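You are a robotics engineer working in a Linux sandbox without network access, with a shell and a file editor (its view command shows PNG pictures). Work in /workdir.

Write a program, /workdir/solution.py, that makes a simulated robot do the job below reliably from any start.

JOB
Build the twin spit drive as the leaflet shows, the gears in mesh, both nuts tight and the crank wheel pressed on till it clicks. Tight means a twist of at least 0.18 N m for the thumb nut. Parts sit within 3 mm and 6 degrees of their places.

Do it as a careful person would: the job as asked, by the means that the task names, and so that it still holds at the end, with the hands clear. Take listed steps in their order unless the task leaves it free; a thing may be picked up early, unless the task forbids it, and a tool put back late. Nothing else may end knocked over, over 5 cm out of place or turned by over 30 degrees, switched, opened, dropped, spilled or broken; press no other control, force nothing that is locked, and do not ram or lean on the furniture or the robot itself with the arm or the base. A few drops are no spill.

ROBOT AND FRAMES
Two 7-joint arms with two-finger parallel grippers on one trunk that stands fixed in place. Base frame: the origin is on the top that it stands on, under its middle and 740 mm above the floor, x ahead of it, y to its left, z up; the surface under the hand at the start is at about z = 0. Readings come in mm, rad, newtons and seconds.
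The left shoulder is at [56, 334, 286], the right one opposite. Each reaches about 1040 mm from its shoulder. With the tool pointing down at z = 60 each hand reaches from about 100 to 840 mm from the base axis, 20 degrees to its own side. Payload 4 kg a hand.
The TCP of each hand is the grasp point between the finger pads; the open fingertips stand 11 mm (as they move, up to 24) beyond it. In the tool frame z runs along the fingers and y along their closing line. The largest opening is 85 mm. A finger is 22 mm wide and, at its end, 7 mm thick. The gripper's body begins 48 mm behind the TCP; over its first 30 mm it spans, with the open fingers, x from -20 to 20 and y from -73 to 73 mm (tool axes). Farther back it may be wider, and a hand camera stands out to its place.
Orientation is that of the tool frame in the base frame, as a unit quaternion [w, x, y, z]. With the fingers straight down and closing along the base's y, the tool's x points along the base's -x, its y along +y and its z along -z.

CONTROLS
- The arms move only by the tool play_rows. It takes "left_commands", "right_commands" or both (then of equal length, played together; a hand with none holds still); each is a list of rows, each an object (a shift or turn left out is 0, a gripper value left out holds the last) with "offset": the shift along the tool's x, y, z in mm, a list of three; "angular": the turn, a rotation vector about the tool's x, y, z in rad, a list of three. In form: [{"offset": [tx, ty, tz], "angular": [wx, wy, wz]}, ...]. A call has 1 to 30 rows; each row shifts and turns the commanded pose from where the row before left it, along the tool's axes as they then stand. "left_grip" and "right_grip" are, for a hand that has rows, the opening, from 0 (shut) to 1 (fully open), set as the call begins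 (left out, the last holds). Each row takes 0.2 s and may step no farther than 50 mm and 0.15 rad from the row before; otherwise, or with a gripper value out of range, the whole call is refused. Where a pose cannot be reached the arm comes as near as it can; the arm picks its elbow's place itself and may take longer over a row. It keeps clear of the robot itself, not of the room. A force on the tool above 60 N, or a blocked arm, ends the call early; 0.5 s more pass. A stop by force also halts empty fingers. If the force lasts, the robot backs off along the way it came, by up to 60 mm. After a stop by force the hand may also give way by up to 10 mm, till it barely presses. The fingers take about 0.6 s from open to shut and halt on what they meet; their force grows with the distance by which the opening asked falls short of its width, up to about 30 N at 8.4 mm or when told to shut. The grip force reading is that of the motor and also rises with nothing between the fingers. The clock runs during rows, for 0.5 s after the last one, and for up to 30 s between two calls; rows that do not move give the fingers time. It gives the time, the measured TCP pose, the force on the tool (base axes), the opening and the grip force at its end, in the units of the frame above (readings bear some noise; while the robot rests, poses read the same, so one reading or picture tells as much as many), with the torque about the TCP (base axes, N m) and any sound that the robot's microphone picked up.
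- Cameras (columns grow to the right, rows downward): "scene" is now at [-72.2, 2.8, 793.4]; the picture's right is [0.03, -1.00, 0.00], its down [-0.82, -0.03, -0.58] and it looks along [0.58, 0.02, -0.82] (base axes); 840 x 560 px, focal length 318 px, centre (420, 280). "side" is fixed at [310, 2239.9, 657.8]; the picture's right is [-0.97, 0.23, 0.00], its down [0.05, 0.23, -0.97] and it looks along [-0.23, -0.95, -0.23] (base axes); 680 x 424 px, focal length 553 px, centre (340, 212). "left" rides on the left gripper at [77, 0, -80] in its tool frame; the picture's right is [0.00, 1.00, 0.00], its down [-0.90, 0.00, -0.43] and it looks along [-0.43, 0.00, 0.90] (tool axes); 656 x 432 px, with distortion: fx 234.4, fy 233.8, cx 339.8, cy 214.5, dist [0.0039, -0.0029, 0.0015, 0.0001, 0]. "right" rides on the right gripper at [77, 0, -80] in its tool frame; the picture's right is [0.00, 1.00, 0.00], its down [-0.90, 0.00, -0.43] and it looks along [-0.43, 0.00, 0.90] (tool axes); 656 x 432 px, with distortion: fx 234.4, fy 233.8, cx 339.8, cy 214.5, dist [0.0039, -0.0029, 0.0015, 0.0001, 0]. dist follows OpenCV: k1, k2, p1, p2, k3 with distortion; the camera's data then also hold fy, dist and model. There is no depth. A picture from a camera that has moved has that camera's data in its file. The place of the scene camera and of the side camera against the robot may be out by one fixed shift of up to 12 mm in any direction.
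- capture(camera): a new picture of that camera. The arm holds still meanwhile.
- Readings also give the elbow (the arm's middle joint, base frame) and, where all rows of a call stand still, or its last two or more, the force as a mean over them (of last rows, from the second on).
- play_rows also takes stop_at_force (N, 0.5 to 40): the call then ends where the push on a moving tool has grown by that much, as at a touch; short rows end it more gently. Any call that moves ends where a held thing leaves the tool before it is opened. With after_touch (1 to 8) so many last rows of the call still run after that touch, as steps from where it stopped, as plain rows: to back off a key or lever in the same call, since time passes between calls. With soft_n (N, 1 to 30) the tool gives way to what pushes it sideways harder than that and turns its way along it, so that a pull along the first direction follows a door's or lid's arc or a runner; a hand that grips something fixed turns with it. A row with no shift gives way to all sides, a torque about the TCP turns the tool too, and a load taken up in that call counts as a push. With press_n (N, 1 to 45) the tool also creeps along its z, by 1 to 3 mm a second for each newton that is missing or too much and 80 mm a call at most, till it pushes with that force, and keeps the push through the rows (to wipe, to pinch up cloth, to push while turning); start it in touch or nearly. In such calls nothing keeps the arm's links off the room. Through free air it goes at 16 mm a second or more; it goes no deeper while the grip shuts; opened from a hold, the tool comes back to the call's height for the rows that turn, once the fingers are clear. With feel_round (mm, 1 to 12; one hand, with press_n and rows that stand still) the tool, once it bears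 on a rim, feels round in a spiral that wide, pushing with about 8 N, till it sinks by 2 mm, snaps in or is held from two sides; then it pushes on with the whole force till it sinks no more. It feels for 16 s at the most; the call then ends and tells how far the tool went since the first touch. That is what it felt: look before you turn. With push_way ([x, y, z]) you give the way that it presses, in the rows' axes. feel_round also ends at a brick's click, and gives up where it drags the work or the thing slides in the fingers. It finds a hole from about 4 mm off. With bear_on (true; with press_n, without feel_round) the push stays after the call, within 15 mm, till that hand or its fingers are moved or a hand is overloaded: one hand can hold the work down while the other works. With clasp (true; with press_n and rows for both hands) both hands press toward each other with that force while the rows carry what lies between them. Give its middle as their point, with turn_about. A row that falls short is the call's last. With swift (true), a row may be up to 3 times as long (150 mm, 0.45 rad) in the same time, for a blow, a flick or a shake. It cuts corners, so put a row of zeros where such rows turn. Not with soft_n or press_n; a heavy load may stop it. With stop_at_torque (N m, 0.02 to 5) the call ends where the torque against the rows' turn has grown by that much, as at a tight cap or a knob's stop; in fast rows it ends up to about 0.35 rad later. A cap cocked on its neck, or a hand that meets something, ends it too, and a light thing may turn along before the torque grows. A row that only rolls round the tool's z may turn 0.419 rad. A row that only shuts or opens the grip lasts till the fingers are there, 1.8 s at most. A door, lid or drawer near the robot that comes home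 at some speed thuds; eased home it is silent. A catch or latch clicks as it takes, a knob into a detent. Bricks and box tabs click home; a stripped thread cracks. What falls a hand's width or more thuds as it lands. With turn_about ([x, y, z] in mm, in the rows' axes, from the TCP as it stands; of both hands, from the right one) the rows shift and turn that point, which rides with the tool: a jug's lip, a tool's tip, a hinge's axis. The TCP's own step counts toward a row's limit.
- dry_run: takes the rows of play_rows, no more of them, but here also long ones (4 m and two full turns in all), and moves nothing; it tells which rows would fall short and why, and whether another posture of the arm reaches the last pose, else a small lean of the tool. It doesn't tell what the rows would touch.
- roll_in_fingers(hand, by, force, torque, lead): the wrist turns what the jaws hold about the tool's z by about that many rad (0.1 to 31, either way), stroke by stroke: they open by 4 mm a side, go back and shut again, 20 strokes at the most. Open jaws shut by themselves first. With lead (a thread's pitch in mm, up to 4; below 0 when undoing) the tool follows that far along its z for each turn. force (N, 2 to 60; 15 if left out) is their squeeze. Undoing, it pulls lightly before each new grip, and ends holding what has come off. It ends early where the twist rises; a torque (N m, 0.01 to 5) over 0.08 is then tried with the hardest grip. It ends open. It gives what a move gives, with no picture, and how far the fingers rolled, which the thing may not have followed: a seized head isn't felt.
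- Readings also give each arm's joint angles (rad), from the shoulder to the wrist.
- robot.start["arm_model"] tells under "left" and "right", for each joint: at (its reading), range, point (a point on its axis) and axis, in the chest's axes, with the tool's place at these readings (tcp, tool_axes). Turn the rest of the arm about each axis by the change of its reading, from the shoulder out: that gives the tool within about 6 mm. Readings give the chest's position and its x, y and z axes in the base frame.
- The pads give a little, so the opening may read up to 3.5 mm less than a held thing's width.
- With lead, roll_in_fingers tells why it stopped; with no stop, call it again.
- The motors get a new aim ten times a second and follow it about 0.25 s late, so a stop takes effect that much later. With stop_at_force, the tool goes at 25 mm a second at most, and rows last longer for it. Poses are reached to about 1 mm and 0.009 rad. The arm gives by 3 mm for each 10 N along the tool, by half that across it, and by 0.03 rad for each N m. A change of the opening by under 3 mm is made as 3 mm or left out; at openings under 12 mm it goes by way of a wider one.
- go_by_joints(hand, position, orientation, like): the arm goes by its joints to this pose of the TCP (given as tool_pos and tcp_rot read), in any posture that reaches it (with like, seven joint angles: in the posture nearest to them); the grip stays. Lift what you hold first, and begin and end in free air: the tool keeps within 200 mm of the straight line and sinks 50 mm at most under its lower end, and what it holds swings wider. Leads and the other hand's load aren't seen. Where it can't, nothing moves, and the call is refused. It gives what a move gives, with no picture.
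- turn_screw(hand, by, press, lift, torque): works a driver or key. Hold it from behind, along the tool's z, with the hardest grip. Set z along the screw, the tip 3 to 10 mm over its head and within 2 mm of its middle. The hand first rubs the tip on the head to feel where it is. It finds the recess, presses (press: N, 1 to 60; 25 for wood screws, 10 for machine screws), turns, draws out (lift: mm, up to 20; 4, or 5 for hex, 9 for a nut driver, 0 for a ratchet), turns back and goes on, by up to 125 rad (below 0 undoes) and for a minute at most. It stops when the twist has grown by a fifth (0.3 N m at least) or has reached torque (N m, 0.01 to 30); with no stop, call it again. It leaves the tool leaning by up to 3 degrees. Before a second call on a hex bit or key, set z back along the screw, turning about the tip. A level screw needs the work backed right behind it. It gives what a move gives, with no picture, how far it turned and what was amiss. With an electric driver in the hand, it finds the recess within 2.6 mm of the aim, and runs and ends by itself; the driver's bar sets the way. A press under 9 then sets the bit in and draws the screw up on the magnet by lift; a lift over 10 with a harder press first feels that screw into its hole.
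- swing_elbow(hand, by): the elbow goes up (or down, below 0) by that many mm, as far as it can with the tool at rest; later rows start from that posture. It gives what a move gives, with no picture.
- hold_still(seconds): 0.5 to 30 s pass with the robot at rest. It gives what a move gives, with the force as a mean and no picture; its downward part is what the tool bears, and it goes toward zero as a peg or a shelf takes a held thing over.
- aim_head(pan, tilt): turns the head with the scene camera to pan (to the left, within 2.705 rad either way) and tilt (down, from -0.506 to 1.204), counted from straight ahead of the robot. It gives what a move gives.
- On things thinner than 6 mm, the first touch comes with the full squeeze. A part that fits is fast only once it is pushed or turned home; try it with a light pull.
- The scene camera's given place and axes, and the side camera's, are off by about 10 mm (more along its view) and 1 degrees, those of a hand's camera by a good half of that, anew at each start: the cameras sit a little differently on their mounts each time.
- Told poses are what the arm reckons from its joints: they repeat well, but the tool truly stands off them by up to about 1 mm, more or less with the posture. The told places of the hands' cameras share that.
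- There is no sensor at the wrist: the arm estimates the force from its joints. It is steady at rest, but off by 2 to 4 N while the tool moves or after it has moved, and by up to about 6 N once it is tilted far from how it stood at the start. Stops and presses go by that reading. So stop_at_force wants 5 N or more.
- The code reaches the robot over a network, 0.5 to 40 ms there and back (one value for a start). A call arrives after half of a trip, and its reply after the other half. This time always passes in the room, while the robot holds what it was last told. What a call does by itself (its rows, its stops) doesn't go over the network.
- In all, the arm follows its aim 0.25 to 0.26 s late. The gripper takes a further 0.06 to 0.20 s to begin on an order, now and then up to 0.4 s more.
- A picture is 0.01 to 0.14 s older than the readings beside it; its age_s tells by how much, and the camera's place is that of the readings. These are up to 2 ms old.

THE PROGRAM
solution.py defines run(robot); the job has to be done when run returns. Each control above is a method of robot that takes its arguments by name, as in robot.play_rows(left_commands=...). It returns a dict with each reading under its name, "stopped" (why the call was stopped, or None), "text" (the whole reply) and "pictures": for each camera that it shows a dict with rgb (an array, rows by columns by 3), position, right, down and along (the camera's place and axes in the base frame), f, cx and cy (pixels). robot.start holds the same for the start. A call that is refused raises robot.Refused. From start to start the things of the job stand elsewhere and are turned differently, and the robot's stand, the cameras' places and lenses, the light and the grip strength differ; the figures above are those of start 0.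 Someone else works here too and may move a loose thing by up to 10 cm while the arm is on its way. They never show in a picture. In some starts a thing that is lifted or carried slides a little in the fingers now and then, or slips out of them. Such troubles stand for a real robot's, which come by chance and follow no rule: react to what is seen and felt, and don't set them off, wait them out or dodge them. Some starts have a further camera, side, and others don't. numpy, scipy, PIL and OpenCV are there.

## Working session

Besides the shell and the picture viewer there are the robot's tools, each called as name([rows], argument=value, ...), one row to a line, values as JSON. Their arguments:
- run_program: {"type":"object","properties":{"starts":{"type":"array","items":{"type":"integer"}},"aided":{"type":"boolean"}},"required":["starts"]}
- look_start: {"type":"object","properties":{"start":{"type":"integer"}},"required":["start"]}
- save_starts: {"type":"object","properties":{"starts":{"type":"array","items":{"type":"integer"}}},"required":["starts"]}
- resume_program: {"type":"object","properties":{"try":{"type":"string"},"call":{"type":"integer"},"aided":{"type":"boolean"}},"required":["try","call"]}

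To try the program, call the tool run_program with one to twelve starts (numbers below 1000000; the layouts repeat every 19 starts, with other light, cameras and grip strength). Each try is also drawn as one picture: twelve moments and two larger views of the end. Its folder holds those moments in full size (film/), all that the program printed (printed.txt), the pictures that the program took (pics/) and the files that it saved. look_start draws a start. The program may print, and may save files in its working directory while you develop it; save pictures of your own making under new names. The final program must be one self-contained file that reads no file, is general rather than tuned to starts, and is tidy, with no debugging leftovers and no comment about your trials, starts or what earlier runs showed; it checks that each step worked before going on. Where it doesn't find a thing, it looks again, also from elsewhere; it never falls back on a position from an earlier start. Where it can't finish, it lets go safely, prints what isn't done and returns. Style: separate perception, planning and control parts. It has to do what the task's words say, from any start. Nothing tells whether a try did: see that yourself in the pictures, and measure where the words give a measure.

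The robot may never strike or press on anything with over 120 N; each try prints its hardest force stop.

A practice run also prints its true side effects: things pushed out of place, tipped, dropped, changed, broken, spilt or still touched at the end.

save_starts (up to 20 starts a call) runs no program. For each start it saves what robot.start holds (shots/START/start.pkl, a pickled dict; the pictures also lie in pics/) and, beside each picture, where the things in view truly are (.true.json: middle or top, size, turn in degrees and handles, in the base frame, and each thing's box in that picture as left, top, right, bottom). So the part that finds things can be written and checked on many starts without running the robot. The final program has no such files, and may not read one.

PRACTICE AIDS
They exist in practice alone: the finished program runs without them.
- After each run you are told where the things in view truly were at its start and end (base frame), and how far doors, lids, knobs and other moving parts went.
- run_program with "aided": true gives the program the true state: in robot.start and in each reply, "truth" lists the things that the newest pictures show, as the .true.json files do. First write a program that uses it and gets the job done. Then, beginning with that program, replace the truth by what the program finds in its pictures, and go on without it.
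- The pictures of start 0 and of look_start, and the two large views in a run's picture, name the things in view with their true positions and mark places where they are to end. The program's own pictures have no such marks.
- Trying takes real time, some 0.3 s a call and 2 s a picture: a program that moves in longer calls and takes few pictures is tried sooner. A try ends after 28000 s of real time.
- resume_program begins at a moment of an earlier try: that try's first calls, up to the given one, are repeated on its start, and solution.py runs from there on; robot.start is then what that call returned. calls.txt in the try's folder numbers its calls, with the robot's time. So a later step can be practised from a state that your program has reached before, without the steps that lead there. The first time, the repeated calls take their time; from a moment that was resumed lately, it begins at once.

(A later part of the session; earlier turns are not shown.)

View /workdir/v/sleeves.png

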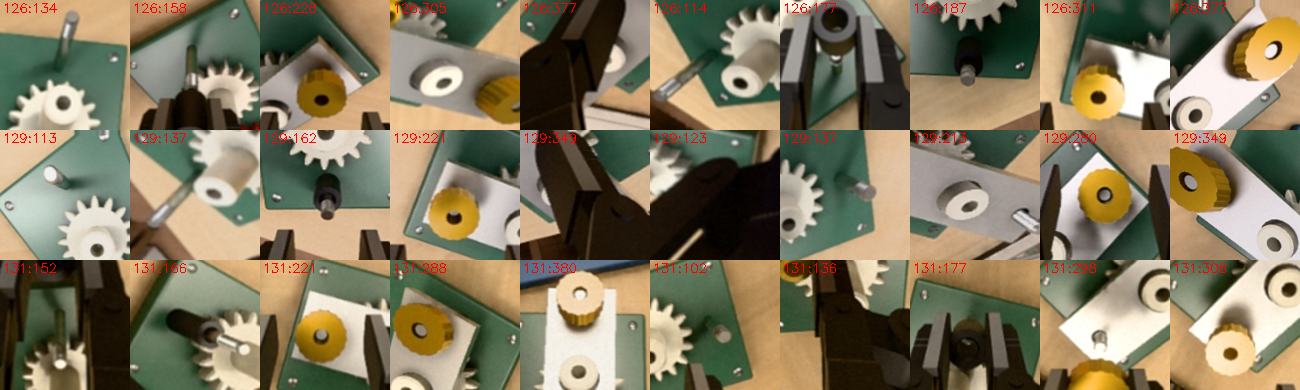

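View /workdir/runs/027_start132/film.png

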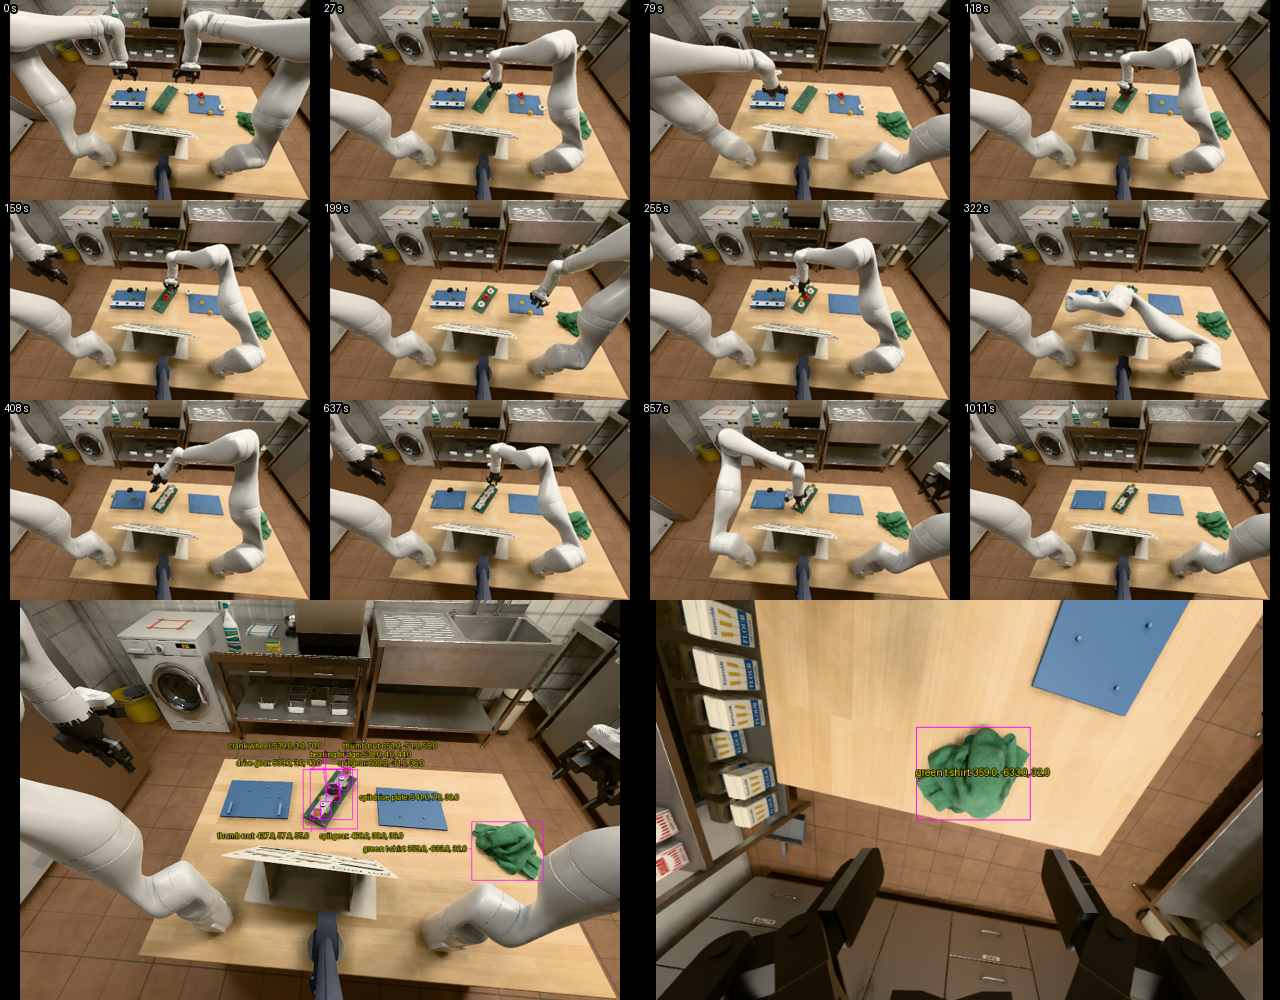

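View /workdir/runs/027_start130/film.png

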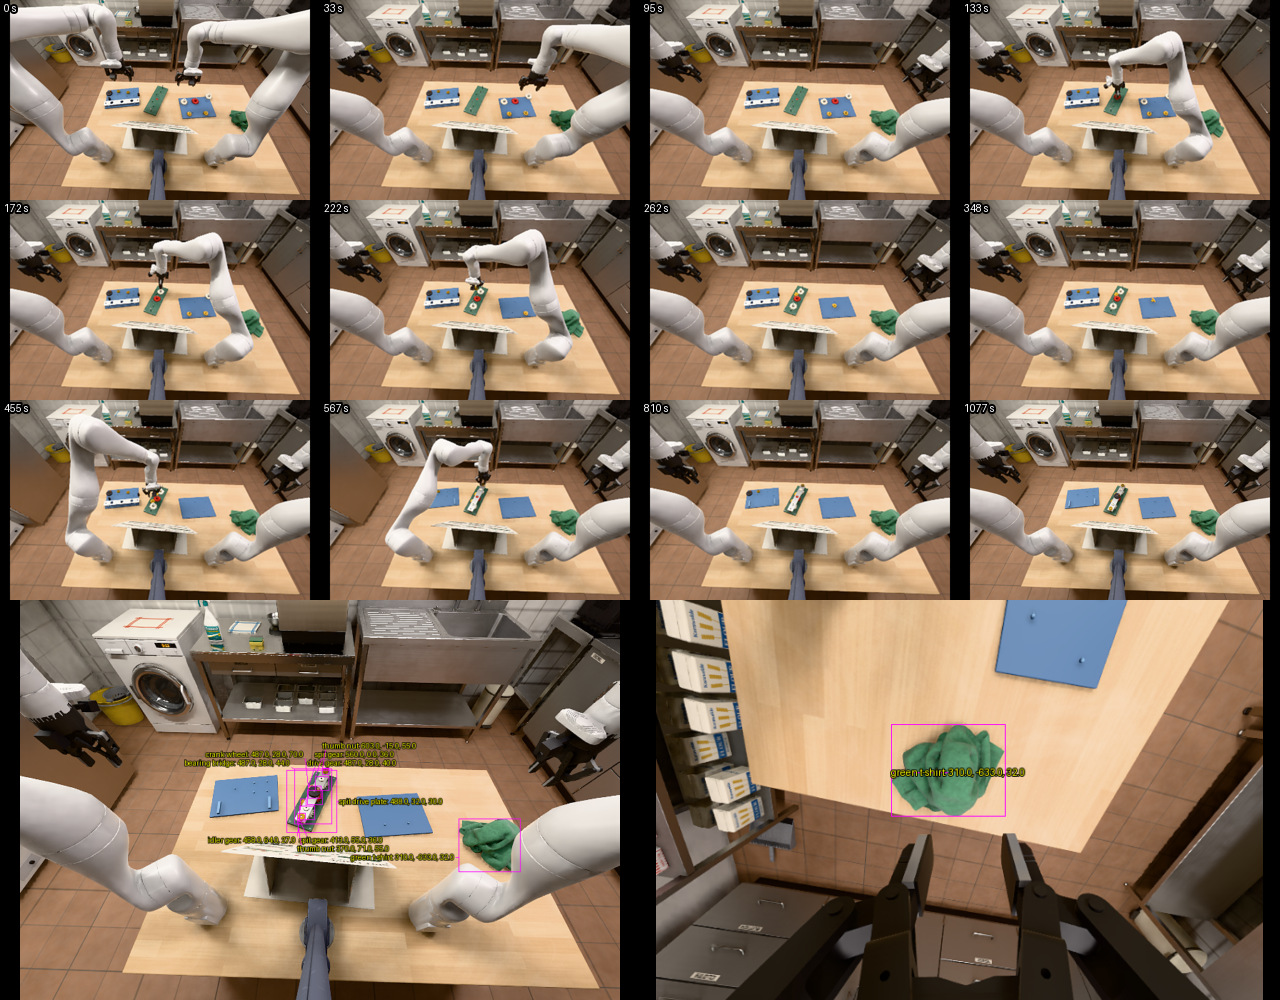

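```bash
cd /workdir && cmp solution.py dev/final_027.py && echo identical && python3 -m py_compile solution.py && echo compiles && wc -l solution.py && grep -nE "open\(|pickle|truth|np\.load|imread|imwrite|\.save\(" solution.py | head
```

```text
identical
compiles
2498 solution.py
```

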